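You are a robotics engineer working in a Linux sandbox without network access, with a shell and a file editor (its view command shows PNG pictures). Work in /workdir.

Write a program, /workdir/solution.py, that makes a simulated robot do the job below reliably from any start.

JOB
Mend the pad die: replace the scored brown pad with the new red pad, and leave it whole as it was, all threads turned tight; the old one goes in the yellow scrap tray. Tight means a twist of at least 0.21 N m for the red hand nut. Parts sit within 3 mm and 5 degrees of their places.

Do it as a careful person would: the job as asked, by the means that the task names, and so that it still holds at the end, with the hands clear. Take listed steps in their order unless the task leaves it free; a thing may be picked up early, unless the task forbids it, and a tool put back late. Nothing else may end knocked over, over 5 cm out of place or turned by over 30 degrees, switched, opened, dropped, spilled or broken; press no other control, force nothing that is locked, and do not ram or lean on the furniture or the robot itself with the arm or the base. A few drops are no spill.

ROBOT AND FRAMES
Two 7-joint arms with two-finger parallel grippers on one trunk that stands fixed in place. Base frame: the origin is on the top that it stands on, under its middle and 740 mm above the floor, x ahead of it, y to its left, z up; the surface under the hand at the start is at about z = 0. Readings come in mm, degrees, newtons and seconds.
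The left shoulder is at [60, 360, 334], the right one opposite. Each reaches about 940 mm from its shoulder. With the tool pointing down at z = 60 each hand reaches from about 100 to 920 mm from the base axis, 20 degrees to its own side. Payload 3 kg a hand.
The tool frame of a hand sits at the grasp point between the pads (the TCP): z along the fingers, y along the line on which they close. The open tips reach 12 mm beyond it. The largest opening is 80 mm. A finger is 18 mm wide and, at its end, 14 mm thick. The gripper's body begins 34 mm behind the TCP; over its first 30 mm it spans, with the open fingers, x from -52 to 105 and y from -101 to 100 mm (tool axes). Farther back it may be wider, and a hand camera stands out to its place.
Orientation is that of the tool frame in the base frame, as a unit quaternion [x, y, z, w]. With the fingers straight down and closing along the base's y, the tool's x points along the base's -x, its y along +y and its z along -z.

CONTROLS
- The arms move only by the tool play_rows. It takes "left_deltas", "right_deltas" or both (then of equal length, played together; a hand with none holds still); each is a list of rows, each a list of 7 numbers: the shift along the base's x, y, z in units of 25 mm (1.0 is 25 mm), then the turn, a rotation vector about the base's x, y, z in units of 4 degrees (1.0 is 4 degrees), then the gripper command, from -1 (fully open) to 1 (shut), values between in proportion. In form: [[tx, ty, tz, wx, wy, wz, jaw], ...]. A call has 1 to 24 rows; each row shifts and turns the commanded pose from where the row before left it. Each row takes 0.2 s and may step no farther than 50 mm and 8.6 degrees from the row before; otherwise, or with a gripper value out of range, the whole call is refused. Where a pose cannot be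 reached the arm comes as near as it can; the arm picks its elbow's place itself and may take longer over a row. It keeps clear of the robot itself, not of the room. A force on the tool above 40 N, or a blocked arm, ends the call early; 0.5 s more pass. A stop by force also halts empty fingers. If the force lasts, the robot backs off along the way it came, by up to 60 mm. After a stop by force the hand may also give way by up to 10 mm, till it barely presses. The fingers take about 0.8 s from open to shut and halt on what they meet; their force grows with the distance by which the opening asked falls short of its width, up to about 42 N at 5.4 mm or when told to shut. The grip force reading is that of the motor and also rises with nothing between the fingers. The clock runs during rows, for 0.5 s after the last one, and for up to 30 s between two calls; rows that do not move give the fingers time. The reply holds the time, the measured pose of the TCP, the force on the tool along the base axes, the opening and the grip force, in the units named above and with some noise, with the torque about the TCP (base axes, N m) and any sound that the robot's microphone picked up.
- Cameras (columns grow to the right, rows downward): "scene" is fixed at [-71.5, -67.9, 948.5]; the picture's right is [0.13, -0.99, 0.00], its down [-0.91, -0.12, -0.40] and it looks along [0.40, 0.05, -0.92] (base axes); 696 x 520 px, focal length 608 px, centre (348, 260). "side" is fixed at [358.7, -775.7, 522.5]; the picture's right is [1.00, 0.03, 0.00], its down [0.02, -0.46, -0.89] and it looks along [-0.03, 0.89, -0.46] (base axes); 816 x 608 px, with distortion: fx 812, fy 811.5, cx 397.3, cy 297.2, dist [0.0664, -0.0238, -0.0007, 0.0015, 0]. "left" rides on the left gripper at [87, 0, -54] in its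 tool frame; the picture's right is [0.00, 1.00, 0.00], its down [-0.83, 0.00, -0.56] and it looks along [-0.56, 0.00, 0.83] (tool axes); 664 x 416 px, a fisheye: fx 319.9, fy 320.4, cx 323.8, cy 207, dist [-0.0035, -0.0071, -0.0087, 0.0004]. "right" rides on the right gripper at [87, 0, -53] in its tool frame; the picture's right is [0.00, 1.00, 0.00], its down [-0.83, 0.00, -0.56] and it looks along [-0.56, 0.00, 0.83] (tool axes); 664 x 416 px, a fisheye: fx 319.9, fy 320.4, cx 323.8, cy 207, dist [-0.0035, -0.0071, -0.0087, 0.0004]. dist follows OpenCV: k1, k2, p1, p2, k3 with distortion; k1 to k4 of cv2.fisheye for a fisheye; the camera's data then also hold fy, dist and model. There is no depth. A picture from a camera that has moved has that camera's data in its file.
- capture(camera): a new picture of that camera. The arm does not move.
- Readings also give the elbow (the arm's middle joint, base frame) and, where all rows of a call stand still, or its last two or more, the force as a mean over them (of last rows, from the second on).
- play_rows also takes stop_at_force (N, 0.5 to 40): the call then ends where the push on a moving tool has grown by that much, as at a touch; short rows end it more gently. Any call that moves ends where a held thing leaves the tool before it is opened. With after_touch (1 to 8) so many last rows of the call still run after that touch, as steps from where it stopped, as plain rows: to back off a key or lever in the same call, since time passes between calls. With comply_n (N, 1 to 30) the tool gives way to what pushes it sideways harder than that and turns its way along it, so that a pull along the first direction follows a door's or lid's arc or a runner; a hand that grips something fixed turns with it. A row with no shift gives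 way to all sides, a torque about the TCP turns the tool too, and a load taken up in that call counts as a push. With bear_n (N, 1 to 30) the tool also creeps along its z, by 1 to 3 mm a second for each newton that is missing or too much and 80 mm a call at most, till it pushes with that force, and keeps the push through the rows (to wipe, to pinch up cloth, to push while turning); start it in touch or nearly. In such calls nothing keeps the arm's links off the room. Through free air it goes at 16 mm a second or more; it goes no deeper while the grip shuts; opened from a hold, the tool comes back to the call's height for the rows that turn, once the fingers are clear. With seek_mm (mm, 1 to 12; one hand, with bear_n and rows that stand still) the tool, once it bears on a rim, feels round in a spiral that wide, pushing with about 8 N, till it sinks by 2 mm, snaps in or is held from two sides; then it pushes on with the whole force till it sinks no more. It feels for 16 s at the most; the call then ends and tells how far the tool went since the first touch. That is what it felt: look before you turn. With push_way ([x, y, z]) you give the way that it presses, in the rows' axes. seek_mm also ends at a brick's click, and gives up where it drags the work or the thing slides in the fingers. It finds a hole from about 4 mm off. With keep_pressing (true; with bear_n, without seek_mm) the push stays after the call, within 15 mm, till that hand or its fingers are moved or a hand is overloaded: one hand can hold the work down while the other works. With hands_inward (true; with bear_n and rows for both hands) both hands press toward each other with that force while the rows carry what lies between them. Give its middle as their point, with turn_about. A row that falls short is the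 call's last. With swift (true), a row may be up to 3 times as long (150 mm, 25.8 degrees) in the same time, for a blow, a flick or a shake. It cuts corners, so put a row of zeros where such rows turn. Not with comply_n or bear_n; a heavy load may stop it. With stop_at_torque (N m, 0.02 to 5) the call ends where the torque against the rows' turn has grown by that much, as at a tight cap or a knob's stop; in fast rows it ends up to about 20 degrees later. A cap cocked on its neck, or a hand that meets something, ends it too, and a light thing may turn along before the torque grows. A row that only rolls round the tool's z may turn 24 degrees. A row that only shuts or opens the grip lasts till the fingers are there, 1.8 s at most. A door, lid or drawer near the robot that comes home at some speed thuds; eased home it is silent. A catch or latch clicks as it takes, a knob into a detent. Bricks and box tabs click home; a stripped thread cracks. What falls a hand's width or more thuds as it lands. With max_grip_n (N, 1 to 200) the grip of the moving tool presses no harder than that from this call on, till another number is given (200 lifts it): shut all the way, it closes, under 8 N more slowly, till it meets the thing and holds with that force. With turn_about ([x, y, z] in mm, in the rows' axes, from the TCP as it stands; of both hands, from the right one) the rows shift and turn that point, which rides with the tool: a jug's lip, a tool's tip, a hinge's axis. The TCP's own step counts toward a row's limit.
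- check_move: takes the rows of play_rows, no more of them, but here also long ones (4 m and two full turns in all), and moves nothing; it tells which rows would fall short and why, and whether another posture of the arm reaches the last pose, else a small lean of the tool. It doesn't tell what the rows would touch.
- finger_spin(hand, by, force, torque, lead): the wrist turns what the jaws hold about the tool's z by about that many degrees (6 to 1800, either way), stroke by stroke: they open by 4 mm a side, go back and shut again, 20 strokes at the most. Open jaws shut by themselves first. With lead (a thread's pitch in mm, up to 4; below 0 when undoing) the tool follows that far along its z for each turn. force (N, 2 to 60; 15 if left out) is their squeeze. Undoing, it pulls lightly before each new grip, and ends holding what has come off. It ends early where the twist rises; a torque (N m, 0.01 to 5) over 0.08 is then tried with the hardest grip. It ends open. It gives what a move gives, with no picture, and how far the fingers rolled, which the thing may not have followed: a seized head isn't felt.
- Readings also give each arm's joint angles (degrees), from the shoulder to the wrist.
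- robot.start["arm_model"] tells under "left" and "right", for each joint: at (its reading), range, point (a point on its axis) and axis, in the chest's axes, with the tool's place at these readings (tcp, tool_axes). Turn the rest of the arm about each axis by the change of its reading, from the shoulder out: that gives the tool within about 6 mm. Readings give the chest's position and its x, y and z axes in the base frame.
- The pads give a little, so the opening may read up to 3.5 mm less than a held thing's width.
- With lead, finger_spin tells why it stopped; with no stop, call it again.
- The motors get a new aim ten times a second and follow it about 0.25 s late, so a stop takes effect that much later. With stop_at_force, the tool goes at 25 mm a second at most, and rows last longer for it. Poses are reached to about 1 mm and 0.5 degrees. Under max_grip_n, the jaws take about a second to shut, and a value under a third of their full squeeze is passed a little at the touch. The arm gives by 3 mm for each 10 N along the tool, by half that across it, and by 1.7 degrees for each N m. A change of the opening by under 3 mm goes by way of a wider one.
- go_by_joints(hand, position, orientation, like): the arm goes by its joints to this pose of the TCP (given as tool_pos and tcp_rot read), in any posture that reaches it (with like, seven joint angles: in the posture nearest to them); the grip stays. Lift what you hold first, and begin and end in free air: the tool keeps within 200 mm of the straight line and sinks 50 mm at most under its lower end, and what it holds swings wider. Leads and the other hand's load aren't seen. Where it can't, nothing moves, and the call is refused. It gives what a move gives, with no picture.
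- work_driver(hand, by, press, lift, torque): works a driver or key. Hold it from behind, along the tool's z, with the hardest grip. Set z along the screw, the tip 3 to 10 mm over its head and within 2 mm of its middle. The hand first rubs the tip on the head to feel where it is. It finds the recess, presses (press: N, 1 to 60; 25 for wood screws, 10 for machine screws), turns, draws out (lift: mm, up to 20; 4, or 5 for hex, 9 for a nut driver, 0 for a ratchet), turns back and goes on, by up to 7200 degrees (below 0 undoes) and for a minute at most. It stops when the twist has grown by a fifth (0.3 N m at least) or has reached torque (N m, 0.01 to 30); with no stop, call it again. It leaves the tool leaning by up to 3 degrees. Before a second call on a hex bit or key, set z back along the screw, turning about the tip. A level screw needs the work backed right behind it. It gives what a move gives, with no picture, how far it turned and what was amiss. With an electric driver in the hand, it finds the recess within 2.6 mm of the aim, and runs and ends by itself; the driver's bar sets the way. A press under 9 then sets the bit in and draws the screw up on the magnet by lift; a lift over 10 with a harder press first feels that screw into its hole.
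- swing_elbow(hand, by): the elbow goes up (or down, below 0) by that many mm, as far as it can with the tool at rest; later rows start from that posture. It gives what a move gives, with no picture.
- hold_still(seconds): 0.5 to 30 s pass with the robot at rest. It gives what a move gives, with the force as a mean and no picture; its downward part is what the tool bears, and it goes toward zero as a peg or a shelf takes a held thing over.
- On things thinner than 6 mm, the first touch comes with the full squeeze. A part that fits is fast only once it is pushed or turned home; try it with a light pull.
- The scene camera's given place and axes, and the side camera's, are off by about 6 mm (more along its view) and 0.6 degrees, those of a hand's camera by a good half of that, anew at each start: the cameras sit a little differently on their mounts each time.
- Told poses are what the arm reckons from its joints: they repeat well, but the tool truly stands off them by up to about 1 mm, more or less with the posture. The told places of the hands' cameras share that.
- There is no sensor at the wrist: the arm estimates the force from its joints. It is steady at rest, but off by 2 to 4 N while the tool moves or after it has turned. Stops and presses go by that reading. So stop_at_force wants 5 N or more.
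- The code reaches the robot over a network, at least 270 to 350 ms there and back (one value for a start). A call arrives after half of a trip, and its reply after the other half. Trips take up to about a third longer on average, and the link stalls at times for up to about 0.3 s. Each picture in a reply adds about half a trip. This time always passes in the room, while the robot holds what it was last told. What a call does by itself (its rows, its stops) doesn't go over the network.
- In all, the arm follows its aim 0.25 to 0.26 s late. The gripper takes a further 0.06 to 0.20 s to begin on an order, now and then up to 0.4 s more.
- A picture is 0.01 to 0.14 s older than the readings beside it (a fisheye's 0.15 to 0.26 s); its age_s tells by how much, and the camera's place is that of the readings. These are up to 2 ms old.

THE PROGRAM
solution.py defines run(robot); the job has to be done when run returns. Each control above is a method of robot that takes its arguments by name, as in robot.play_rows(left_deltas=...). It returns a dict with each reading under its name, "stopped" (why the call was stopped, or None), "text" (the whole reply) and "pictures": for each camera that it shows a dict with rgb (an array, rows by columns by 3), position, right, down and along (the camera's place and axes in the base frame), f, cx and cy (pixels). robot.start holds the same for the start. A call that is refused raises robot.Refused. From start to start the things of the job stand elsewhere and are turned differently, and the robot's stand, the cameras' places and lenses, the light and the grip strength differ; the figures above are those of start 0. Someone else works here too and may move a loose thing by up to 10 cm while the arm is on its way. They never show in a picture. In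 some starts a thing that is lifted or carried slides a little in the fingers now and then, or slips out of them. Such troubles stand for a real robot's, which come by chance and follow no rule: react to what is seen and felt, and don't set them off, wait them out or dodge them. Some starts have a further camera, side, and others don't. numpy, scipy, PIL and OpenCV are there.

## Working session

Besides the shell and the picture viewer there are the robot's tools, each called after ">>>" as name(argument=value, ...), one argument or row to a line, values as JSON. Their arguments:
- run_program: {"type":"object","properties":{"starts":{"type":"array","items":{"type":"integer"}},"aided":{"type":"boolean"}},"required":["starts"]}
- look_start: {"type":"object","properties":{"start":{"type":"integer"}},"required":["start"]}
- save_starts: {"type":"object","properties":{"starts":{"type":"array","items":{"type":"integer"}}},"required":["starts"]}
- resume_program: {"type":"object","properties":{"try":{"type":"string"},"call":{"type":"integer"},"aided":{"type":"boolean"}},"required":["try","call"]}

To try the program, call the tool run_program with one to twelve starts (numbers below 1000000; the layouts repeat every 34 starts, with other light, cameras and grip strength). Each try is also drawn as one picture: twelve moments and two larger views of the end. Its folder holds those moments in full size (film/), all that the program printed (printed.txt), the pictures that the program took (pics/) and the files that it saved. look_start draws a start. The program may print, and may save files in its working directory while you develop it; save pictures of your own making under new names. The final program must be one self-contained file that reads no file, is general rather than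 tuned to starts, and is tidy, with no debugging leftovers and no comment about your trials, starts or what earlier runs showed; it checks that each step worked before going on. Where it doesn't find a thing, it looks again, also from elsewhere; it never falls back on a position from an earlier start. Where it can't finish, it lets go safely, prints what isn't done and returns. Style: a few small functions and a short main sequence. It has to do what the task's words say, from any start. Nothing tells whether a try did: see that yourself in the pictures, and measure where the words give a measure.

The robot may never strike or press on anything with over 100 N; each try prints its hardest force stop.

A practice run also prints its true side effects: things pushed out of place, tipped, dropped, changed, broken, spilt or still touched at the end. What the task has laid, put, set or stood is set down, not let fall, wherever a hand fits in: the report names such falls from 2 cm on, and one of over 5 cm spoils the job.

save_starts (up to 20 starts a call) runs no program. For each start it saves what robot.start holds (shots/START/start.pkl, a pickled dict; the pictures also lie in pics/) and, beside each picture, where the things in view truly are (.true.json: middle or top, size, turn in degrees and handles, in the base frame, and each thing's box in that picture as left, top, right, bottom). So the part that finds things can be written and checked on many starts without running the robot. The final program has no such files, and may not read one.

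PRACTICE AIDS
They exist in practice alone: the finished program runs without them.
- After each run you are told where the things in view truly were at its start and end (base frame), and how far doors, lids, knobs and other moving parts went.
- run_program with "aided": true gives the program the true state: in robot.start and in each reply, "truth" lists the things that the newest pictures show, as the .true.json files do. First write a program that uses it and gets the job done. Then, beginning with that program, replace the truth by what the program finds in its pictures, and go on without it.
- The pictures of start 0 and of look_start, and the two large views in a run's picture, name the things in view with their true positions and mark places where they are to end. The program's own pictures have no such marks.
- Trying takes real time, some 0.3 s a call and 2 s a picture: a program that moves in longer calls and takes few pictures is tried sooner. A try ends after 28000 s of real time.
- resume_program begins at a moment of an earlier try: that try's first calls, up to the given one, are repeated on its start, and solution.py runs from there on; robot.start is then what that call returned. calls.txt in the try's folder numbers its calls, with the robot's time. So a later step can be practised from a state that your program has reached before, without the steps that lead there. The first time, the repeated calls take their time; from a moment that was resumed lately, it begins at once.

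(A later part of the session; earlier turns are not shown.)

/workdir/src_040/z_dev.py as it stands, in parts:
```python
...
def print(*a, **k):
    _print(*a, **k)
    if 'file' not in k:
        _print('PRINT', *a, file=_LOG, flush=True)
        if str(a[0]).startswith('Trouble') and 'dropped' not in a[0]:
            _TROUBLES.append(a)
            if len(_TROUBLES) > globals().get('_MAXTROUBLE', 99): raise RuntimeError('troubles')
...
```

View /workdir/pics/a.png

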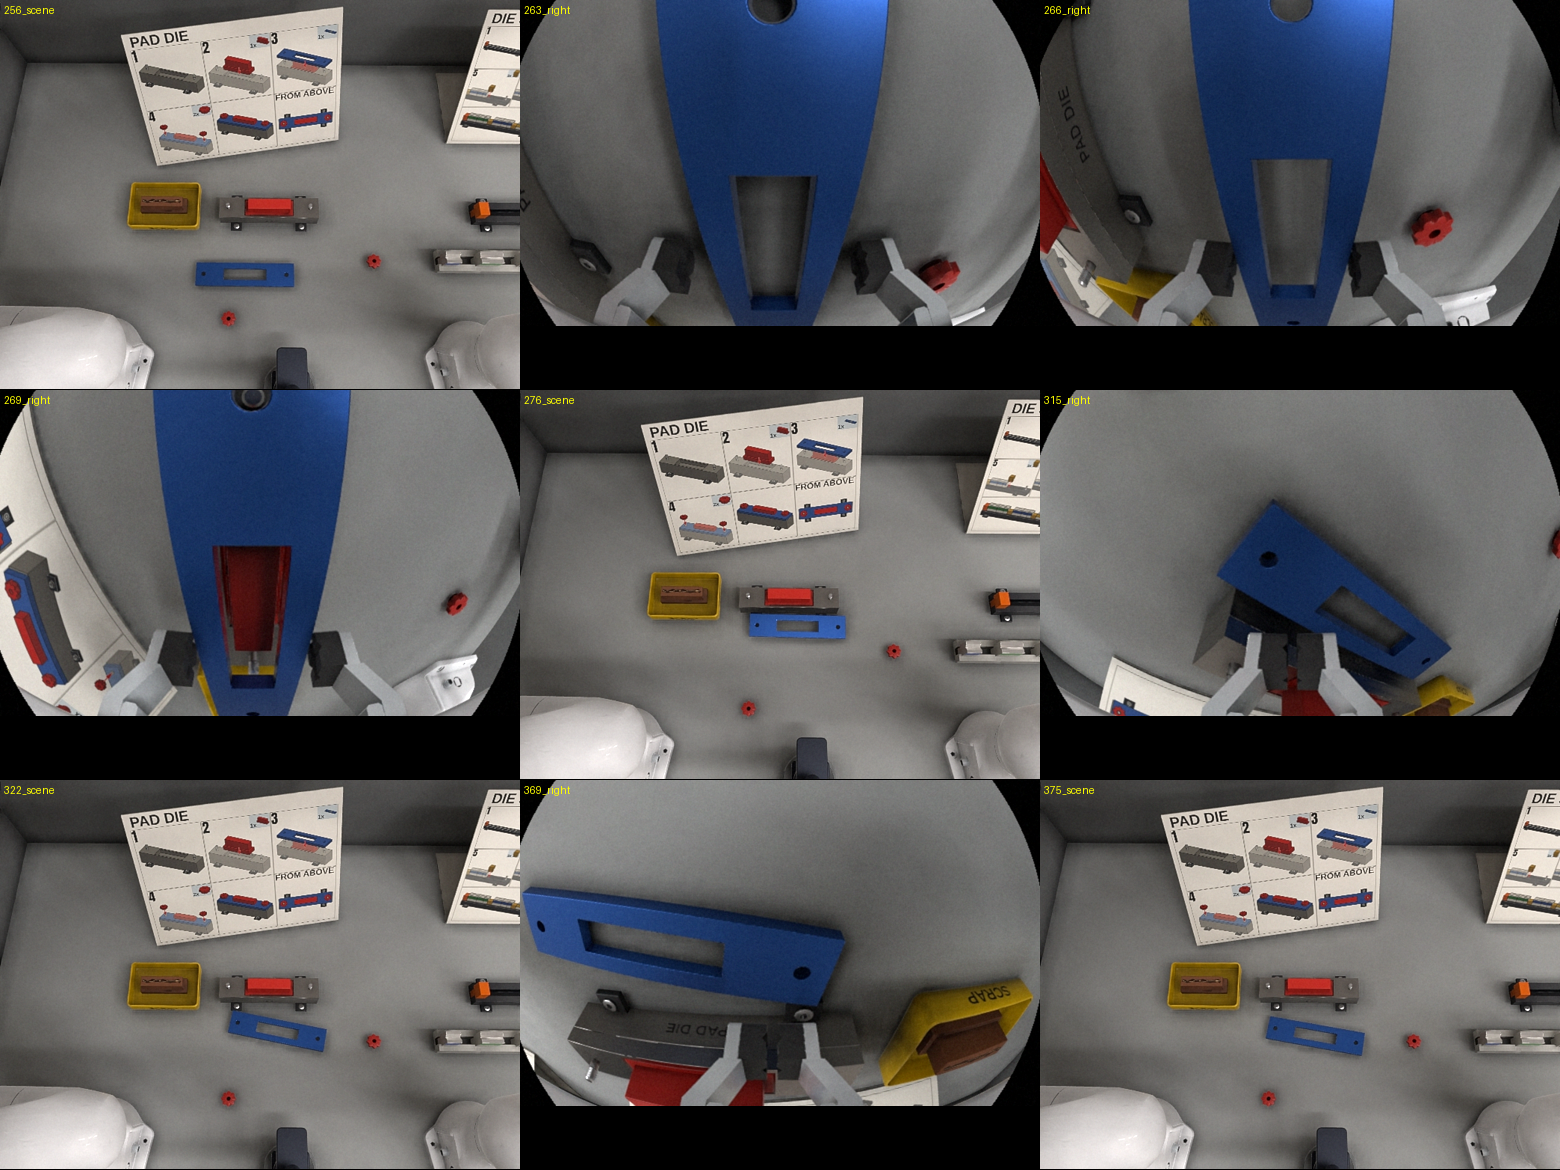

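```bash
cd /workdir && cmp solution.py solution_040.py && for d in runs/04[01]_start*; do echo -n "$(basename $d):$(grep -c finger_spin $d/calls.txt) "; done; echo
cat > solution.py <<'E'
def run(robot):
    print(robot.start["stopped"])
    print(robot.start["text"][:700])
E
```

```text
040_start216:2 040_start217:2 040_start218:2 040_start219:2 040_start220:2 040_start221:2 040_start222:2 040_start223:2 040_start224:2 040_start225:2 040_start226:2 040_start227:2 041_start228:2 041_start229:2 041_start230:2 041_start231:2 041_start232:2 041_start233:2 041_start234:2 041_start235:2 041_start236:2 041_start237:2 041_start239:2 041_start242:2 
```

>>> resume_program(
  try="041_start233",
  call=326,
)

```text
start 233: the program ran to its end; ended at 671 s after 0 calls; force stops 1, the hardest at 40 N; side effects: none; picture: runs/042_start233/film.png
truly, at the start (base frame, mm): new red pad middle [320.0, -131.0, 20.0], turned -42.0 degrees; keeper plate middle [355.0, 40.0, 47.0], turned -90.0 degrees; red hand nut middle [355.0, 126.0, 59.0], turned -90.0 degrees; red hand nut middle [355.0, -46.0, 59.0], turned -90.0 degrees; scored brown pad middle [355.0, 40.0, 48.0], turned -90.0 degrees; yellow scrap tray top [365.0, 265.0, 4.0], turned -90.0 degrees; pad die leaflet middle [594.0, 103.0, 133.0], turned -80.0 degrees; yellow scrap tray middle [365.0, 265.0, 15.0], turned -90.0 degrees; blue banded die middle [250.0, -330.0, 32.0], turned -90.0 degrees
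truly, at the end (base frame, mm): new red pad middle [355.0, 41.0, 48.0], turned -90.0 degrees; keeper plate middle [260.0, 26.0, 5.0], turned -100.0 degrees; red hand nut middle [130.0, 120.0, 7.0], turned -1.0 degrees; red hand nut middle [249.0, -180.0, 7.0], turned 2.0 degrees; scored brown pad middle [367.0, 268.0, 24.0], turned -90.0 degrees; yellow scrap tray top [365.0, 265.0, 4.0], turned -90.0 degrees; yellow scrap tray middle [365.0, 265.0, 15.0], turned -90.0 degrees; pad die leaflet middle [594.0, 103.0, 133.0], turned -80.0 degrees
stopped in row 9 (right hand): the force on the tool passed its limit at 40 N (the readings are from after the stop); the commanded pose is now the measured one
t: 671.1
left_tool_pos: [510.0, 360.1, 499.5]
left_tcp_rot: [0.001, 1.0, 0.0, -0.002]
left_contact_force: [0.1, 1.7, 3.9]
left_ft_torque: [0.0, -0.11, -0.38]
left_opening: 41.8
left_gripper_force: 0.1
left_joint angles: [0.6, -19.4, -0.5, 114.6, -0.2, 85.0, 0.0]
left_elbow: [33.0, 361.0, 659.0]
right_tool_pos: [270.2, 95.1, 22.3]
right_tcp_rot: [-0.001, 1.0, 0.0, 0.0]
right_contact_force: [-0.6, -0.2, 1.0]
right_ft_torque: [0.09, -0.24, -0.05]
right_opening: 4.2
right_gripper_force: 0.2
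right_joint angles: [73.2, 28.6, -6.4, 134.6, 10.2, 17.2, 57.7]
right_elbow: [132.9, -149.1, 571.9]
right joints allow a turn about the tool's z of: [90.0, -320.0]
chest position: [0.1, -0.0, 334.1]
chest axe
```

```bash
cd /workdir && cp solution_040.py solution.py && cmp solution.py runs/041_start233/solution.py && echo restored
```

```text
restored
```

>>> run_program(
  starts=[238,240,241,243,244,245,246,247,248,249],
)

```text
start 238: the program ran to its end; ended at 808 s after 345 calls; force stops 0; side effects: none; picture: runs/043_start238/film.png
truly, at the start (base frame, mm): new red pad middle [239.0, -186.0, 20.0], turned -50.0 degrees; keeper plate middle [355.0, -60.0, 47.0], turned -90.0 degrees; red hand nut middle [355.0, 26.0, 59.0], turned -90.0 degrees; red hand nut middle [355.0, -146.0, 59.0], turned -90.0 degrees; scored brown pad middle [355.0, -60.0, 48.0], turned -90.0 degrees; yellow scrap tray top [365.0, 165.0, 4.0], turned -90.0 degrees; pad die leaflet middle [572.0, -153.0, 133.0], turned -103.0 degrees; yellow scrap tray middle [365.0, 165.0, 15.0], turned -90.0 degrees
truly, at the end (base frame, mm): new red pad middle [355.0, -60.0, 48.0], turned -90.0 degrees; keeper plate middle [355.0, -61.0, 47.0], turned -90.0 degrees; red hand nut middle [355.0, 26.0, 59.0], turned 93.0 degrees; red hand nut middle [355.0, -146.0, 59.0], turned 46.0 degrees; scored brown pad middle [367.0, 167.0, 24.0], turned -90.0 degrees; yellow scrap tray top [365.0, 165.0, 4.0], turned -90.0 degrees
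The die is mended.

start 240: the program ran to its end; ended at 920 s after 394 calls; force stops 6, the hardest at 40 N; side effects: none; picture: runs/043_start240/film.png
truly, at the start (base frame, mm): new red pad middle [251.0, -180.0, 20.0], turned -13.0 degrees; keeper plate middle [305.0, -10.0, 47.0], turned -90.0 degrees; red hand nut middle [305.0, 76.0, 59.0], turned -90.0 degrees; red hand nut middle [305.0, -96.0, 59.0], turned -90.0 degrees; scored brown pad middle [305.0, -10.0, 48.0], turned -90.0 degrees; yellow scrap tray top [315.0, 215.0, 4.0], turned -90.0 degrees; pad die leaflet middle [535.0, -80.0, 133.0], turned -91.0 degrees; yellow scrap tray middle [315.0, 215.0, 15.0], turned -90.0 degrees
truly, at the end (base frame, mm): new red pad middle [305.0, -10.0, 48.0], turned 90.0 degrees; keeper plate middle [305.0, -10.0, 47.0], turned -90.0 degrees; red hand nut middle [220.0, 179.0, 7.0], turned 0.0 degrees; red hand nut middle [258.0, -108.0, 7.0], turned 50.0 degrees; scored brown pad middle [314.0, 195.0, 24.0], turned -91.0 degrees; yellow scrap tray top [315.0, 215.0, 4.0], turned -90.0 degrees
Trouble: the brown pad left the fingers.
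Trouble: the red pad left the fingers.
Trouble: the keeper plate left the fingers.
Trouble: the right nut left the fingers.
Trouble: the left arm stopped short: stopped in row 2 (left hand): the force on the tool passed its limit at 40 N (the readings are from after the stop); the commanded pose is now the measured one.
Trouble: the left arm stopped short: stopped in row 2 (left hand): the force on the tool passed its limit at 40 N (the readings are from after the stop); the commanded pose is now the measured one.
Trouble: the left arm stopped short: stopped in row 2 (left hand): the force on the tool passed its limit at 40 N (the readings are from after the stop); the commanded pose is now the measured one.
Trouble: the left arm stopped short: stopped in row 2 (left hand): the force on the tool passed its limit at 40 N (the readings are from after the stop); the commanded pose is now the measured one.
Trouble: the left arm stopped short: stopped in row 2 (left hand): the force on the tool passed its limit at 40 N (the readings are from after the stop); the commanded pose is now the measured one.
Not done: screw the right nut tight; screw the left nut tight; see that the brown pad is still in the tray

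start 241: the program ran to its end; ended at 422 s after 186 calls; force stops 0; side effects: none; picture: runs/043_start241/film.png
truly, at the start (base frame, mm): new red pad middle [332.0, -78.0, 20.0], turned -163.0 degrees; keeper plate middle [305.0, 90.0, 47.0], turned -90.0 degrees; red hand nut middle [305.0, 176.0, 59.0], turned -90.0 degrees; red hand nut middle [305.0, 4.0, 59.0], turned -90.0 degrees; scored brown pad middle [305.0, 90.0, 48.0], turned -90.0 degrees; yellow scrap tray top [302.0, 273.0, 4.0], turned 93.0 degrees; pad die leaflet middle [551.0, 29.0, 133.0], turned -86.0 degrees; yellow scrap tray middle [302.0, 273.0, 15.0], turned 93.0 degrees
truly, at the end (base frame, mm): new red pad middle [332.0, -78.0, 20.0], turned -163.0 degrees; keeper plate middle [305.0, 90.0, 47.0], turned -90.0 degrees; red hand nut middle [159.0, 90.0, 7.0], turned 90.0 degrees; red hand nut middle [160.0, 151.0, 7.0], turned 135.0 degrees; scored brown pad middle [305.0, 90.0, 48.0], turned -90.0 degrees; yellow scrap tray top [302.0, 273.0, 4.0], turned 93.0 degrees
Trouble: no hand has a clear way with the keeper plate.
Trouble: no hand has a clear way with the keeper plate.
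Trouble: no hand has a clear way with the keeper plate.
Trouble: no hand has a clear way with the keeper plate.
Trouble: no hand has a clear way with the keeper plate.
Trouble: no hand has a clear way with the keeper plate.
Not done: take off the keeper plate; lay the brown pad in the tray; put in the red pad; put on the keeper plate; screw the right nut tight; screw the left nut tight; see that the brown pad is still in the tray

start 243: the program ran to its end; ended at 823 s after 338 calls; force stops 0; side effects: none; picture: runs/043_start243/film.png
truly, at the start (base frame, mm): new red pad middle [218.0, -70.0, 20.0], turned 59.0 degrees; keeper plate middle [355.0, -60.0, 47.0], turned -90.0 degrees; red hand nut middle [355.0, 26.0, 59.0], turned -90.0 degrees; red hand nut middle [355.0, -146.0, 59.0], turned -90.0 degrees; scored brown pad middle [355.0, -60.0, 48.0], turned -90.0 degrees; yellow scrap tray top [365.0, 165.0, 4.0], turned -90.0 degrees; pad die leaflet middle [568.0, -183.0, 133.0], turned -88.0 degrees; yellow scrap tray middle [365.0, 165.0, 15.0], turned -90.0 degrees; blue banded die middle [250.0, -430.0, 32.0], turned -90.0 degrees; green banded die middle [250.0, -506.0, 32.0], turned -90.0 degrees
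truly, at the end (base frame, mm): new red pad middle [355.0, -60.0, 48.0], turned 90.0 degrees; keeper plate middle [355.0, -60.0, 47.0], turned -90.0 degrees; red hand nut middle [355.0, 26.0, 59.0], turned 60.0 degrees; red hand nut middle [355.0, -146.0, 59.0], turned 97.0 degrees; scored brown pad middle [366.0, 168.0, 24.0], turned -90.0 degrees; yellow scrap tray top [365.0, 165.0, 4.0], turned -90.0 degrees
The die is mended.

start 244: the program ran to its end; ended at 806 s after 345 calls; force stops 0; side effects: none; picture: runs/043_start244/film.png
truly, at the start (base frame, mm): new red pad middle [216.0, -75.0, 20.0], turned 116.0 degrees; keeper plate middle [355.0, -60.0, 47.0], turned -90.0 degrees; red hand nut middle [355.0, 26.0, 59.0], turned -90.0 degrees; red hand nut middle [355.0, -146.0, 59.0], turned -90.0 degrees; scored brown pad middle [355.0, -60.0, 48.0], turned -90.0 degrees; yellow scrap tray top [365.0, 165.0, 4.0], turned -90.0 degrees; pad die leaflet middle [607.0, -75.0, 133.0], turned -96.0 degrees; yellow scrap tray middle [365.0, 165.0, 15.0], turned -90.0 degrees
truly, at the end (base frame, mm): new red pad middle [355.0, -60.0, 48.0], turned 90.0 degrees; keeper plate middle [355.0, -60.0, 47.0], turned -90.0 degrees; red hand nut middle [355.0, 26.0, 59.0], turned 78.0 degrees; red hand nut middle [355.0, -146.0, 59.0], turned 55.0 degrees; scored brown pad middle [365.0, 169.0, 24.0], turned -90.0 degrees; yellow scrap tray top [365.0, 165.0, 4.0], turned -90.0 degrees
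The die is mended.

start 245: the program ran to its end; ended at 785 s after 350 calls; force stops 0; side effects: none; picture: runs/043_start245/film.png
truly, at the start (base frame, mm): new red pad middle [219.0, 8.0, 20.0], turned -56.0 degrees; keeper plate middle [355.0, -10.0, 47.0], turned -90.0 degrees; red hand nut middle [355.0, 76.0, 59.0], turned -90.0 degrees; red hand nut middle [355.0, -96.0, 59.0], turned -90.0 degrees; scored brown pad middle [355.0, -10.0, 48.0], turned -90.0 degrees; yellow scrap tray top [365.0, 215.0, 4.0], turned -90.0 degrees; pad die leaflet middle [576.0, 15.0, 133.0], turned -87.0 degrees; yellow scrap tray middle [365.0, 215.0, 15.0], turned -90.0 degrees
truly, at the end (base frame, mm): new red pad middle [355.0, -10.0, 48.0], turned -90.0 degrees; keeper plate middle [355.0, -9.0, 47.0], turned -90.0 degrees; red hand nut middle [355.0, 76.0, 59.0], turned -16.0 degrees; red hand nut middle [355.0, -96.0, 59.0], turned 58.0 degrees; scored brown pad middle [368.0, 214.0, 24.0], turned -90.0 degrees; yellow scrap tray top [365.0, 215.0, 4.0], turned -90.0 degrees
The die is mended.

start 246: the program ran to its end; ended at 1083 s after 529 calls; force stops 0; side effects: none; picture: runs/043_start246/film.png
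truly, at the start (base frame, mm): new red pad middle [154.0, 30.0, 20.0], turned -20.0 degrees; keeper plate middle [305.0, 40.0, 47.0], turned -90.0 degrees; red hand nut middle [305.0, 126.0, 59.0], turned -90.0 degrees; red hand nut middle [305.0, -46.0, 59.0], turned -90.0 degrees; scored brown pad middle [305.0, 40.0, 48.0], turned -90.0 degrees; yellow scrap tray top [262.0, 206.0, 4.0], turned -157.0 degrees; pad die leaflet middle [526.0, 59.0, 133.0], turned -83.0 degrees
truly, at the end (base frame, mm): new red pad middle [305.0, 40.0, 48.0], turned -90.0 degrees; keeper plate middle [305.0, 40.0, 47.0], turned -90.0 degrees; red hand nut middle [280.0, 300.0, 7.0], turned 1.0 degrees; red hand nut middle [305.0, -46.0, 59.0], turned 52.0 degrees; scored brown pad middle [263.0, 205.0, 24.0], turned 24.0 degrees; yellow scrap tray top [262.0, 206.0, 4.0], turned -157.0 degrees
Trouble: the fingers did not get round the left nut.
Trouble: the fingers did not get round the left nut.
Trouble: the fingers did not get round the left nut.
Trouble: the fingers did not get round the left nut.
Trouble: the fingers did not get round the left nut.
Trouble: the fingers did not get round the left nut.
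Not done: screw the left nut tight; see that the brown pad is still in the tray

start 247: the program ran to its end; ended at 826 s after 349 calls; force stops 0; side effects: none; picture: runs/043_start247/film.png
truly, at the start (base frame, mm): new red pad middle [234.0, -254.0, 20.0], turned -100.0 degrees; keeper plate middle [355.0, -10.0, 47.0], turned -90.0 degrees; red hand nut middle [355.0, 76.0, 59.0], turned -90.0 degrees; red hand nut middle [355.0, -96.0, 59.0], turned -90.0 degrees; scored brown pad middle [355.0, -10.0, 48.0], turned -90.0 degrees; yellow scrap tray top [312.0, 162.0, 4.0], turned 18.0 degrees; pad die leaflet middle [589.0, 123.0, 133.0], turned -100.0 degrees; yellow scrap tray middle [312.0, 162.0, 15.0], turned 18.0 degrees; die set-up leaflet middle [624.0, -630.0, 133.0], turned -90.0 degrees; blue banded die middle [250.0, -380.0, 32.0], turned -90.0 degrees
truly, at the end (base frame, mm): new red pad middle [355.0, -10.0, 48.0], turned -90.0 degrees; keeper plate middle [355.0, -10.0, 47.0], turned -90.0 degrees; red hand nut middle [355.0, 76.0, 59.0], turned 82.0 degrees; red hand nut middle [355.0, -96.0, 59.0], turned 142.0 degrees; scored brown pad middle [312.0, 164.0, 24.0], turned 17.0 degrees; yellow scrap tray top [312.0, 162.0, 4.0], turned 17.0 degrees
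The die is mended.

start 248: the program ran to its end; ended at 799 s after 341 calls; force stops 0; side effects: none; picture: runs/043_start248/film.png
truly, at the start (base frame, mm): new red pad middle [189.0, -203.0, 20.0], turned 7.0 degrees; keeper plate middle [255.0, -60.0, 47.0], turned -90.0 degrees; red hand nut middle [255.0, 26.0, 59.0], turned -90.0 degrees; red hand nut middle [255.0, -146.0, 59.0], turned -90.0 degrees; scored brown pad middle [255.0, -60.0, 48.0], turned -90.0 degrees; yellow scrap tray top [265.0, 165.0, 4.0], turned -90.0 degrees; pad die leaflet middle [507.0, -31.0, 133.0], turned -88.0 degrees; yellow scrap tray middle [265.0, 165.0, 15.0], turned -90.0 degrees; die set-up leaflet middle [524.0, -680.0, 133.0], turned -90.0 degrees
truly, at the end (base frame, mm): new red pad middle [255.0, -60.0, 48.0], turned 90.0 degrees; keeper plate middle [255.0, -59.0, 47.0], turned -90.0 degrees; red hand nut middle [255.0, 26.0, 59.0], turned 51.0 degrees; red hand nut middle [255.0, -146.0, 59.0], turned 42.0 degrees; scored brown pad middle [267.0, 166.0, 24.0], turned -91.0 degrees; yellow scrap tray top [265.0, 165.0, 4.0], turned -90.0 degrees
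The die is mended.

start 249: the program ran to its end; ended at 836 s after 348 calls; force stops 0; side effects: none; picture: runs/043_start249/film.png
truly, at the start (base frame, mm): new red pad middle [451.0, 83.0, 20.0], turned 10.0 degrees; keeper plate middle [355.0, 40.0, 47.0], turned -90.0 degrees; red hand nut middle [355.0, 126.0, 59.0], turned -90.0 degrees; red hand nut middle [355.0, -46.0, 59.0], turned -90.0 degrees; scored brown pad middle [355.0, 40.0, 48.0], turned -90.0 degrees; yellow scrap tray top [324.0, 218.0, 4.0], turned -147.0 degrees; pad die leaflet middle [618.0, 61.0, 133.0], turned -89.0 degrees; yellow scrap tray middle [324.0, 218.0, 15.0], turned -147.0 degrees
truly, at the end (base frame, mm): new red pad middle [355.0, 40.0, 48.0], turned 90.0 degrees; keeper plate middle [355.0, 41.0, 47.0], turned -90.0 degrees; red hand nut middle [355.0, 126.0, 59.0], turned 176.0 degrees; red hand nut middle [355.0, -46.0, 59.0], turned 59.0 degrees; scored brown pad middle [326.0, 219.0, 24.0], turned -146.0 degrees; yellow scrap tray top [324.0, 218.0, 4.0], turned -147.0 degrees
The die is mended.
```

```bash
cd /workdir; cat src/z_dev.py; cat build.py; cat xb.py; cat vis.py; cat replay.py; cat lg.sh
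```

```text
# ================= development hooks
import pickle as _pk, time as _time, os as _os, traceback as _tb
np.set_printoptions(suppress=True, precision=1, linewidth=200)
_LOG = open(globals().get('_LOGNAME', 'log.txt'), 'w'); _CALLS = []; _TRUTH = []
def _log(*a): print(*a, file=_LOG, flush=True)
_print = print
def print(*a, **k):
    _print(*a, **k)
    if 'file' not in k:
        _print('PRINT', *a, file=_LOG, flush=True)
        if str(a[0]).startswith('Trouble') and 'dropped' not in a[0]:
            _TROUBLES.append(a)
            if len(_TROUBLES) > globals().get('_MAXTROUBLE', 99): raise RuntimeError('troubles')
_TROUBLES = []
def _P(at): return 'None' if at is None else '%s y%.1f t%.1f' % (at[:3, 3].round(1), yaw_of(at), tilt_of(at))
def _strip(r): return {**r, 'pictures': {c: {k: v for k, v in p.items() if k != 'rgb'} for c, p in r.get('pictures', {}).items()}}
_NAMES = {'keeper plate': 'keeper plate', 'scrap tray': 'yellow scrap tray', 'brown pad': 'scored brown pad', 'red pad': 'new red pad', 'left nut': 'red hand nut', 'right nut': 'red hand nut'}
def _true(part, at):
    c = [t for t in _TRUTH if t['name'] == _NAMES[part.name] and 'centre' in t]
    if not c: return ''
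    if at is None: return ' TRUE ' + str([(t['centre'], t['yaw'], t['tilt']) for t in c])
    t = min(c, key=lambda t: norm(t['centre'] - at[:3, 3]))
    return ' ERR %s y%.1f truetilt %s' % ((at[:3, 3] - t['centre']).round(1), wrapped(yaw_of(at) - t['yaw'], part.kind.period), t['tilt'])
def _files(d): return [_os.path.abspath(d) + '/pics/' + f for f in sorted(_os.listdir(d + '/pics'), key=lambda f: int(f.split('_')[0])) if f.endswith('png') and not f.startswith('000')]
class _Proxy:
    def __init__(s, robot, replay=None, upto=0):
        s.r = robot; s.Refused = robot.Refused; s.dir = replay; s.upto = upto
        s.old = _pk.load(open(replay + '/calls.pkl', 'rb')) if replay else None
        if replay:
            for p, f in zip([p for c in s.old if c[0] == 'capture' for p in c[2]['pictures'].values() if 'file' not in p], _files(replay)): p['file'] = f
        s.start = s.old[0][2] if replay else robot.start
        _CALLS.append(('start', {}, _strip(s.start)))
    def __getattr__(s, name):
        def call(**k):
            n = len(_CALLS); m = sum(not isinstance(c[2], str) for c in _CALLS)
            if s.old and m <= s.upto:
                nm, kk, r = s.old[n]
                assert nm == name, ('replay differs', n, nm, name)
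                if isinstance(r, dict):
                    for c, p in r.get('pictures', {}).items():
                        p['rgb'] = cv2.imread(p['file'])[..., ::-1]
            else:
                try: r = getattr(s.r, name)(**k)
                except s.Refused as e: r = str(e)
            if isinstance(r, str):
                _CALLS.append((name, k, r)); _log(m, name, 'REFUSED', r); raise s.Refused(r)
            _CALLS.append((name, k, _strip(r)))
            if 'leant' in r.get('text', '') and name != 'check_move': _log(r['text']); raise RuntimeError(r['stopped'])
            if 'truth' in r: _TRUTH[:] = r['truth']
            sides = [k['hand']] if 'hand' in k else [x for x in ('left', 'right') if x + '_deltas' in k]
            if name == 'capture': _log(m, 'capture', k['camera']); _PIC[:] = ['%03d_%s' % (m, k['camera']), dict(_CALLS[-1][2]['pictures'][k['camera']], index=sum('file' not in p for c in _CALLS if c[0] == 'capture' for p in c[2]['pictures'].values()) - 1)]
            elif name == 'check_move': _log(m, 'check', sides, r['text'][:200])
            else:
              for d in sides:
                R = (Rotation.from_quat(r[d + '_tcp_rot']) * Rotation.from_quat([0, 1, 0, 0])).as_euler('ZYX', degrees=True)
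                extra = [l[:200] for l in r['text'].split('\n') if not l.startswith(('left_', 'right_', 't:', 'chest', 'right joints', 'left joints'))]
                _log(m, 't%.0f' % r['t'], name[:6], d[0], len(k.get(d + '_deltas', [])), {a: b for a, b in k.items() if not isinstance(b, (list, str))} or '', np.array(r[d + '_tool_pos']), R.round(1), 'o', r[d + '_opening'], 'F', np.array(r[d + '_contact_force']).round().astype(int), 'e', np.array(r[d + '_elbow'][:2]).round().astype(int), 'q', np.array(r[d + '_joint angles']).round().astype(int), extra or '')
            return r
        return call
def _wrap(owner, name, after=None, before=None):
    f = getattr(owner, name, None) if owner else globals().get(name)
    if f is None: return
    def g(*a, **k):
        if before: before(*a, **k)
        t = _time.process_time(); r = f(*a, **k); t = _time.process_time() - t
        if after: _log('     ', name, after(r, *a, **k), '(%.1fs)' % t)
        return r
    setattr(owner, name, g) if owner else globals().__setitem__(name, g)
_PIC = []; _VISION = []
def _record(fn, b, p, v):
    a = [a for a in b.arms if a.side in _PIC[0]]
    _VISION.append(dict(fn=fn, file=_PIC[0], picture=_PIC[1], camera=v.at, part=p.name, parts={q.name: q.at for q in b.parts}, die=b.die, leaflet=b.leaflet, tool=a[0].tool if a else None, opening=a[0].opening if a else None, truth=list(_TRUTH)))
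_wrap(Bench, 'seen_at', lambda r, b, p, v, *a, **k: '%s %s ov %.2f%s' % (p.name, _P(r), 0 if r is None else overlap(v.ignoring(b.lookalikes(p)), p.kind, r, b.placed(p)), _true(p, r)), lambda b, p, v, *a, **k: _record('seen', b, p, v))
_wrap(None, 'calibrate', lambda r, *a: 'corr %s %s die %s nuts %s' % (*difference(np.eye(4), r[0]), _P(r[1]), r[2]))
_wrap(None, 'search_leaflet', lambda r, *a: '%.2f %s' % (r[0], _P(r[1])))
_wrap(None, 'choose', lambda r, b, p, *a, **k: 'None' if r is None else '%s %s approach %s o%d goal %s' % (p.name, r.arm.side, _P(r.hold.approach @ FINGERS_DOWN), r.opening, _P(r.goal)))
_wrap(None, 'check_hold', lambda r, b, a, v, *x: '%s in tool %s ov %.2f%s' % (a.load.name, _P(FINGERS_DOWN @ inv(a.grasp)), overlap(v.ignoring(b.lookalikes(a.load)), a.load.kind, a.load.at, b.placed(a.load)), _true(a.load, a.load.at)), lambda b, a, v, *x: _record('held', b, a.load, v))
def _seated(b, p, v):
    _record('seated', b, p, v); v = v.ignoring(b.lookalikes(p))
    _log('      seated', p.name, _P(p.at), 'ov', ['%.2f' % overlap(v, p.kind, raised(p.at, z), b.placed(p)) for z in (0, 3, 6)], _true(p, p.at))
_wrap(None, 'check_seated', None, _seated)
if globals().get('_CHECK'):
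    _tighten = tighten
    def tighten(b, arm, nut):
        _tighten(b, arm, nut); seat = seat_under(b, nut); yaw = lambda: [(t['centre'], t['yaw']) for t in _TRUTH if t['name'] == 'red hand nut']
        _log('TWIST before', yaw()); arm.go(raised(arm.tool, -LOOK_HEIGHT)); regrip(arm, seat, 0, STROKE / 2)
        arm.read(arm.robot.finger_spin(hand=arm.side, by=360, force=25, torque=0.24, lead=PITCH)); arm.release(arm.opening); arm.view(); _log('TWIST after', yaw())
_HUNT = []
_wrap(Bench, 'hunt', lambda r, b, p: '%s %s%s' % (p.name, _P(r), _true(p, r)), lambda b, p: _HUNT.__setitem__(slice(None), [b, p]))
_wrap(Bench, 'close_views', lambda r, *a: len(r), lambda *a: _HUNT.append(1))
_wrap(None, 'search_fallen', lambda r, *a: (_HUNT.pop(), _VISION.append(dict(fn='fallen', part=_HUNT[1].name, tool=None, count=len(a[0]), rough=a[2])), '%.2f %s' % (r[0], _P(r[1])) + _true(_HUNT[1], r[1]))[-1])
_view = Arm.view
def _view2(a):
    v = _view(a)
    if len(_HUNT) == 3: _record('close', *_HUNT[:2], v)
    return v
Arm.view = _view2
_travel = Bench.travel; _DROPPED = []; _STEP = []
def _travel2(b, arm, end):
    rng = np.random.default_rng(int(abs(b.die[0, 3]) * 1e6) % 100000 + len(_CALLS)) if b.die is not None else None
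    if not arm.load or _STEP[0] in _DROPPED or rng.random() > globals().get('_DROP', 0): return _travel(b, arm, end)
    play = arm.play
    def play2(rows, **k):
        del arm.play; _DROPPED.append(_STEP[0]); n = rng.integers(0, max(len(rows) - 3, 1)); part = arm.load
        _log('!!!!! DROP', part.name, n, len(rows)); jaw = 1 - min(arm.opening + 25, 80) / 40
        arm.load = None; play(rows[:n] + [r[:6] + [jaw] for r in rows[n:n + 4]]); part.lose()
        raise Trouble('dropped ' + part.name)
    arm.play = play2
    return _travel(b, arm, end)
Bench.travel = _travel2
_wrap(None, 'succeeds', None, lambda b, s, *t: _STEP.__setitem__(slice(None), [_STEPS[0]]))
_wrap(None, 'succeeds', lambda r, *a: r, lambda b, s, *t: _log('=====', s.__name__, [getattr(x, 'name', '') for x in t]))
_succeeds = succeeds; _STEPS = [0]
def succeeds(*a):
    _STEPS[0] += 1
    if _STEPS[0] > globals().get('_MAXSTEPS', 99): raise RuntimeError('enough')
    return _succeeds(*a)
_run = run
def run(robot):
    try: _run(_Proxy(robot, *globals().get('_REPLAY', ())))
    except RuntimeError as e: print('DEV STOP', e)
    except Exception: print(_tb.format_exc())
    finally:
        if '_LOGNAME' not in globals(): _pk.dump(_CALLS, open('calls.pkl', 'wb')); _pk.dump(_VISION, open('vision.pkl', 'wb'))
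"""python build.py [dev [NAME=expr ...]]   NAME: MAXSTEPS MAXTROUBLE REPLAY=(dir,upto)"""
import sys,glob,os
files=sorted(glob.glob('/workdir/src/[a-y]_*.py'))
s=''.join(open(f).read() for f in files)
if len(sys.argv)>1:
    s+='\n'+''.join('_%s\n'%a for a in sys.argv[2:] if '=' in a)
    s+=''.join(open(a).read() for a in sys.argv[2:] if '=' not in a)
    s+=open('/workdir/src/z_dev.py').read()
open('/workdir/solution.py','w').write(s); compile(s,'s','exec'); print(len(s.split('\n')),'lines')
def xbench(robot, d, upto=None):
    """a bench as it was in run d at the last vision record before call upto"""
    robot.capture(camera='scene'); now = robot.hold_still(seconds=0.5); robot.start = _pk.load(open('/workdir/runs/%s/calls.pkl' % d, 'rb'))[0][2]
    b = Bench(robot); V = [r for r in _pk.load(open('/workdir/runs/%s/vision.pkl' % d, 'rb')) if 'parts' in r and int(r['file'][:3]) <= upto]
    for a in b.arms:
        r = [r for r in V if a.side in r['file']][-1]
        a.offset = r['tool'][:3, 3] - (camera_pose(r['picture']) @ inv(a.mounting))[:3, 3]
        a.mounting = inv(r['tool']) @ r['camera']; a.read(now); a.jaw = max(1 - a.opening / 40, -1)
    r = [r for r in V if r['tool'] is None][-1]; b.scene_correction = r['camera'] @ inv(camera_pose(r['picture']))
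    r = V[-1]; b.die, b.leaflet = r['die'], r['leaflet']
    for p in b.parts: p.at = r['parts'][p.name]
    _STEP[:] = [0]
    return b
def T(name): return [(t['centre'], t['yaw'], t['tilt']) for t in _TRUTH if name in t['name'] and 'centre' in t]
"""offline vision records"""
import glob,pickle,sys,time
for f in sorted(glob.glob('/workdir/src/[a-y]_*.py')): exec(compile(open(f).read(),f,'exec'))
from mont import mont
np.set_printoptions(suppress=True,precision=1,linewidth=200)
NAMES={'keeper plate': 'keeper plate', 'scrap tray': 'yellow scrap tray', 'brown pad': 'scored brown pad', 'red pad': 'new red pad', 'left nut': 'red hand nut', 'right nut': 'red hand nut'}
class _R: start=pickle.load(open('/workdir/shots/0/start.pkl','rb'))
def records(pattern,cond=lambda r:True):
    for f in sorted(glob.glob('/workdir/runs/%s/vision.pkl'%pattern)):
        for r in pickle.load(open(f,'rb')):
            r['run']=f.split('/')[-2]
            if cond(r): yield r
def files(run): return [f for f in sorted(glob.glob('/workdir/runs/%s/pics/*.png'%run),key=lambda f:int(f.split('/')[-1].split('_')[0])) if '/000_' not in f]
def load(r):
    b=Bench(_R); b.die,b.leaflet=r['die'],r['leaflet']
    for p in b.parts: p.at=r['parts'][p.name]
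    pic={**r['picture'],'rgb':cv2.imread(r['picture'].get('file') or files(r['run'])[r['picture']['index']])[...,::-1]}
    v=View(pic,r['camera'],[] if r['tool'] is None else [(hand_shape(round(r['opening'])),r['tool'])])
    p=[p for p in b.parts if p.name==r['part']][0]
    c=[t for t in r['truth'] if t['name']==NAMES[p.name] and 'centre' in t]
    t=min(c,key=lambda t:0 if p.at is None else norm(t['centre']-p.at[:3,3])) if c else None
    return b,p,v,t
def crop(v,kind,at,others,size=300,span=1.0,mask=True):
    px=v.project(transform(at,kind.shape.corners)); c=(px.min(0)+px.max(0))/2; h=np.ptp(px,axis=0).max()*span
    s=size/(2*h); M=np.array([[s,0,size/2-s*c[0]],[0,s,size/2-s*c[1]]])
    im=np.clip(cv2.warpAffine(v.rgb,M,(size,size))**.8*140,0,255).astype(np.uint8)
    if mask:
        m=(cv2.warpAffine(v.mask(kind.colour),M,(size,size))>.5).astype(np.uint8)
        im[m>cv2.erode(m,np.ones((3,3)))]=(255,255,0)
    for p in outline(v,kind.shape,at,others)[1]: cv2.circle(im,tuple(np.round(M@[*p,1]).astype(int).tolist()),1,(0,255,0),-1)
    return im
def P(at): return 'None' if at is None else '%s y%.0f t%.0f'%(at[:3,3],yaw_of(at),tilt_of(at))
"""offline replay: python replay.py rundir  -> /tmp/log.txt"""
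import sys,glob,os
class R:
    class Refused(Exception): pass
_LOGNAME='/tmp/log.txt'; _REPLAY=(sys.argv[1],int(sys.argv[2]) if len(sys.argv)>2 else 10**6)
for f in sorted(glob.glob('/workdir/src/[a-z]_*.py')): exec(compile(open(f).read(),f,'exec'))
run(R())
if not os.path.exists(sys.argv[1]+'/vision.pkl'): _pk.dump(_VISION,open(sys.argv[1]+'/vision.pkl','wb'))
#!/bin/bash
# lg.sh run from-call count
awk -v n=$2 '($1+0>=n && $1 ~ /^[0-9]+$/){p=1} p' runs/$1/log.txt | grep -v -e ' check ' -e 'capture' -e search_leaflet -e go_by_ -e close_views | sed -e 's/ e \[.*q \[[^]]*\]//' -e 's/  */ /g' -e 's/play_r //' | cut -c1-200 | head -${3:-60}
```

View /workdir/runs/043_start240/film.png

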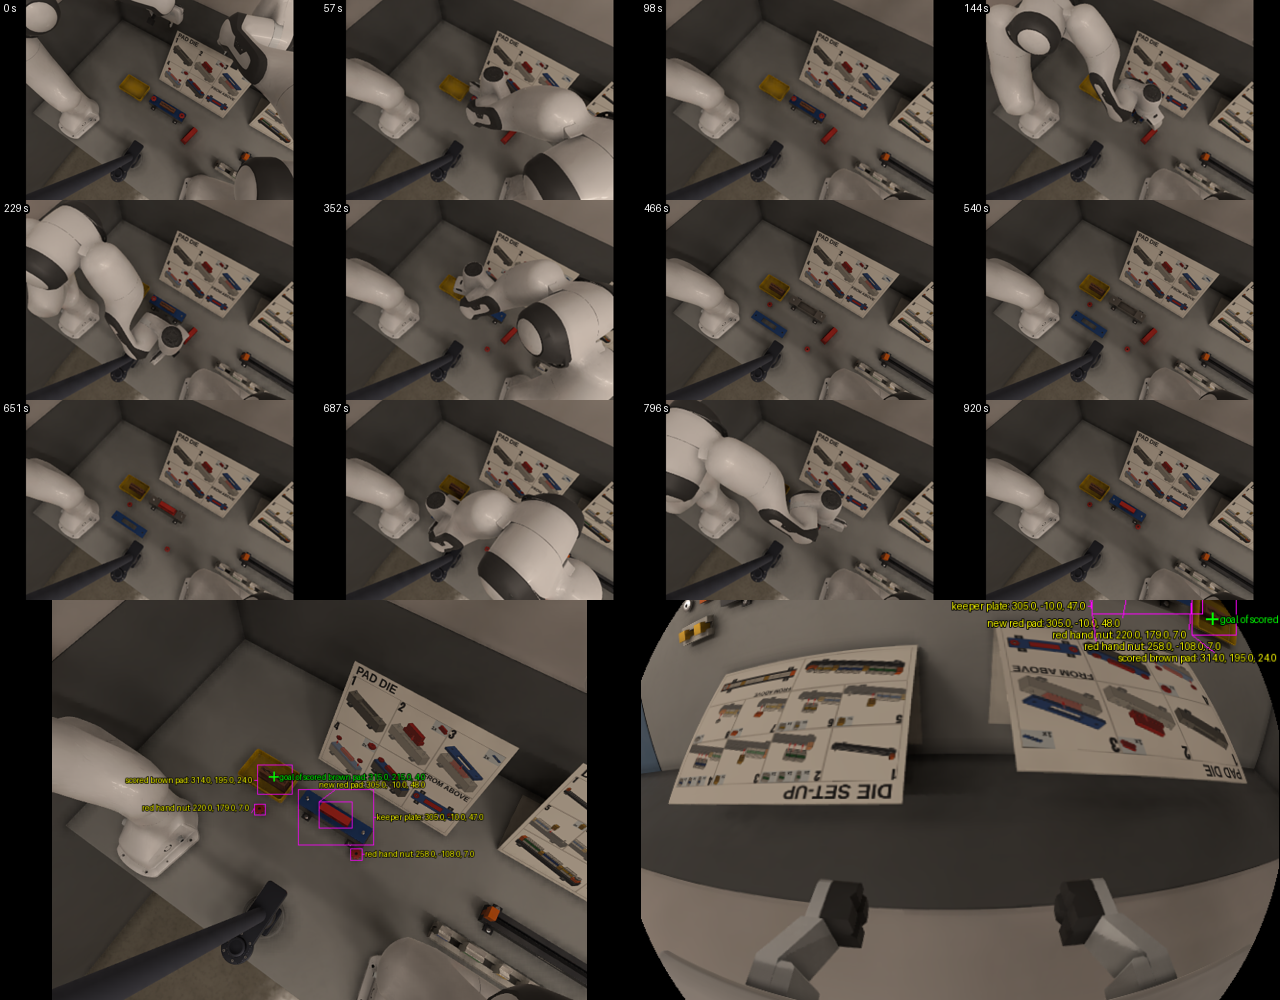

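```bash
cd /workdir && for s in 240 241 246; do ls runs/043_start$s/pics | grep png | tail -22 | tr '\n' ' '; echo; done; tail -42 runs/043_start240/calls.txt | tr '\n' ';'; echo; tail -32 runs/043_start246/calls.txt | tr '\n' ';'
cat > sheet.py <<'E'
import sys,os
from PIL import Image, ImageDraw
names=sys.argv[1:]; W,H=520,390; n=min(3,len(names))
im=Image.new('RGB',(n*W,-(-len(names)//n)*H))
for k,f in enumerate(names):
    r,p=f.split(':'); p=Image.open(f'/workdir/runs/{r}/pics/{p}.png').convert('RGB'); p.thumbnail((W,H))
    p=p.point(lambda v:min(255,int(v*1.5))); ImageDraw.Draw(p).text((4,4),f,fill=(255,255,0)); im.paste(p,((k%n)*W,(k//n)*H))
if os.path.exists('/workdir/pics/a.png'): os.remove('/workdir/pics/a.png')
im.save('/workdir/pics/a.png')
E
```

```text
360_left.png 362_left.png 365_left.png 372_scene.png 373_scene.png 377_left.png 380_left.png 383_left.png 386_left.png 392_left.png 394_left.png 399_left.png 401_left.png 407_scene.png 412_left.png 414_left.png 418_scene.png 423_left.png 425_left.png 429_scene.png 434_left.png 436_left.png 
042_right.png 046_scene.png 050_left.png 057_right.png 061_scene.png 068_right.png 070_right.png 114_right.png 118_right.png 123_right.png 127_scene.png 132_right.png 135_right.png 180_right.png 184_right.png 189_right.png 192_scene.png 197_scene.png 202_scene.png 207_scene.png 212_scene.png 217_scene.png 
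501_scene.png 506_right.png 508_right.png 513_right.png 515_right.png 520_right.png 522_right.png 527_right.png 529_right.png 534_right.png 537_right.png 541_scene.png 546_right.png 548_right.png 553_right.png 555_right.png 560_right.png 562_right.png 567_right.png 569_right.png 574_right.png 577_right.png 
353 819.0 s play_rows;354 819.3 s capture;355 823.7 s play_rows;356 824.0 s capture;357 825.6 s play_rows;358 826.9 s play_rows;359 828.0 s play_rows;360 831.4 s play_rows;361 835.3 s go_by_joints;362 835.6 s capture;363 843.0 s check_move;364 843.4 s check_move;365 846.3 s go_by_joints;366 849.6 s play_rows;367 850.0 s capture;368 854.3 s play_rows;369 854.7 s capture;370 856.4 s play_rows;371 859.7 s play_rows;372 862.4 s go_by_joints;373 862.8 s capture;374 871.1 s check_move;375 871.5 s check_move;376 874.4 s go_by_joints;377 877.7 s play_rows;378 878.0 s capture;379 882.4 s play_rows;380 882.8 s capture;381 884.7 s play_rows;382 888.0 s play_rows;383 890.8 s go_by_joints;384 891.1 s capture;385 899.4 s check_move;386 899.8 s check_move;387 903.2 s go_by_joints;388 906.5 s play_rows;389 906.8 s capture;390 911.4 s play_rows;391 911.7 s capture;392 913.5 s play_rows;393 916.8 s play_rows;394 920.2 s go_by_joints;
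498 1033.7 s capture;499 1036.4 s play_rows;500 1036.9 s check_move;501 1037.2 s check_move;502 1039.3 s play_rows;503 1039.7 s capture;504 1044.3 s play_rows;505 1044.7 s capture;506 1046.7 s play_rows;507 1047.1 s check_move;508 1047.5 s check_move;509 1049.5 s play_rows;510 1049.9 s capture;511 1054.4 s play_rows;512 1054.8 s capture;513 1056.8 s play_rows;514 1057.2 s check_move;515 1057.5 s check_move;516 1059.6 s play_rows;517 1060.0 s capture;518 1064.4 s play_rows;519 1064.8 s capture;520 1066.8 s play_rows;521 1067.2 s check_move;522 1067.5 s check_move;523 1069.7 s play_rows;524 1070.0 s capture;525 1074.4 s play_rows;526 1074.8 s capture;527 1076.8 s play_rows;528 1080.5 s play_rows;529 1083.0 s go_by_joints;
```

```bash
cd /workdir && python sheet.py 043_start240:392_left 043_start240:394_left 043_start240:436_left 043_start241:046_scene 043_start241:217_scene 043_start241:189_right 043_start246:541_scene 043_start246:546_right 043_start246:548_right
```

```text
(no output)
```

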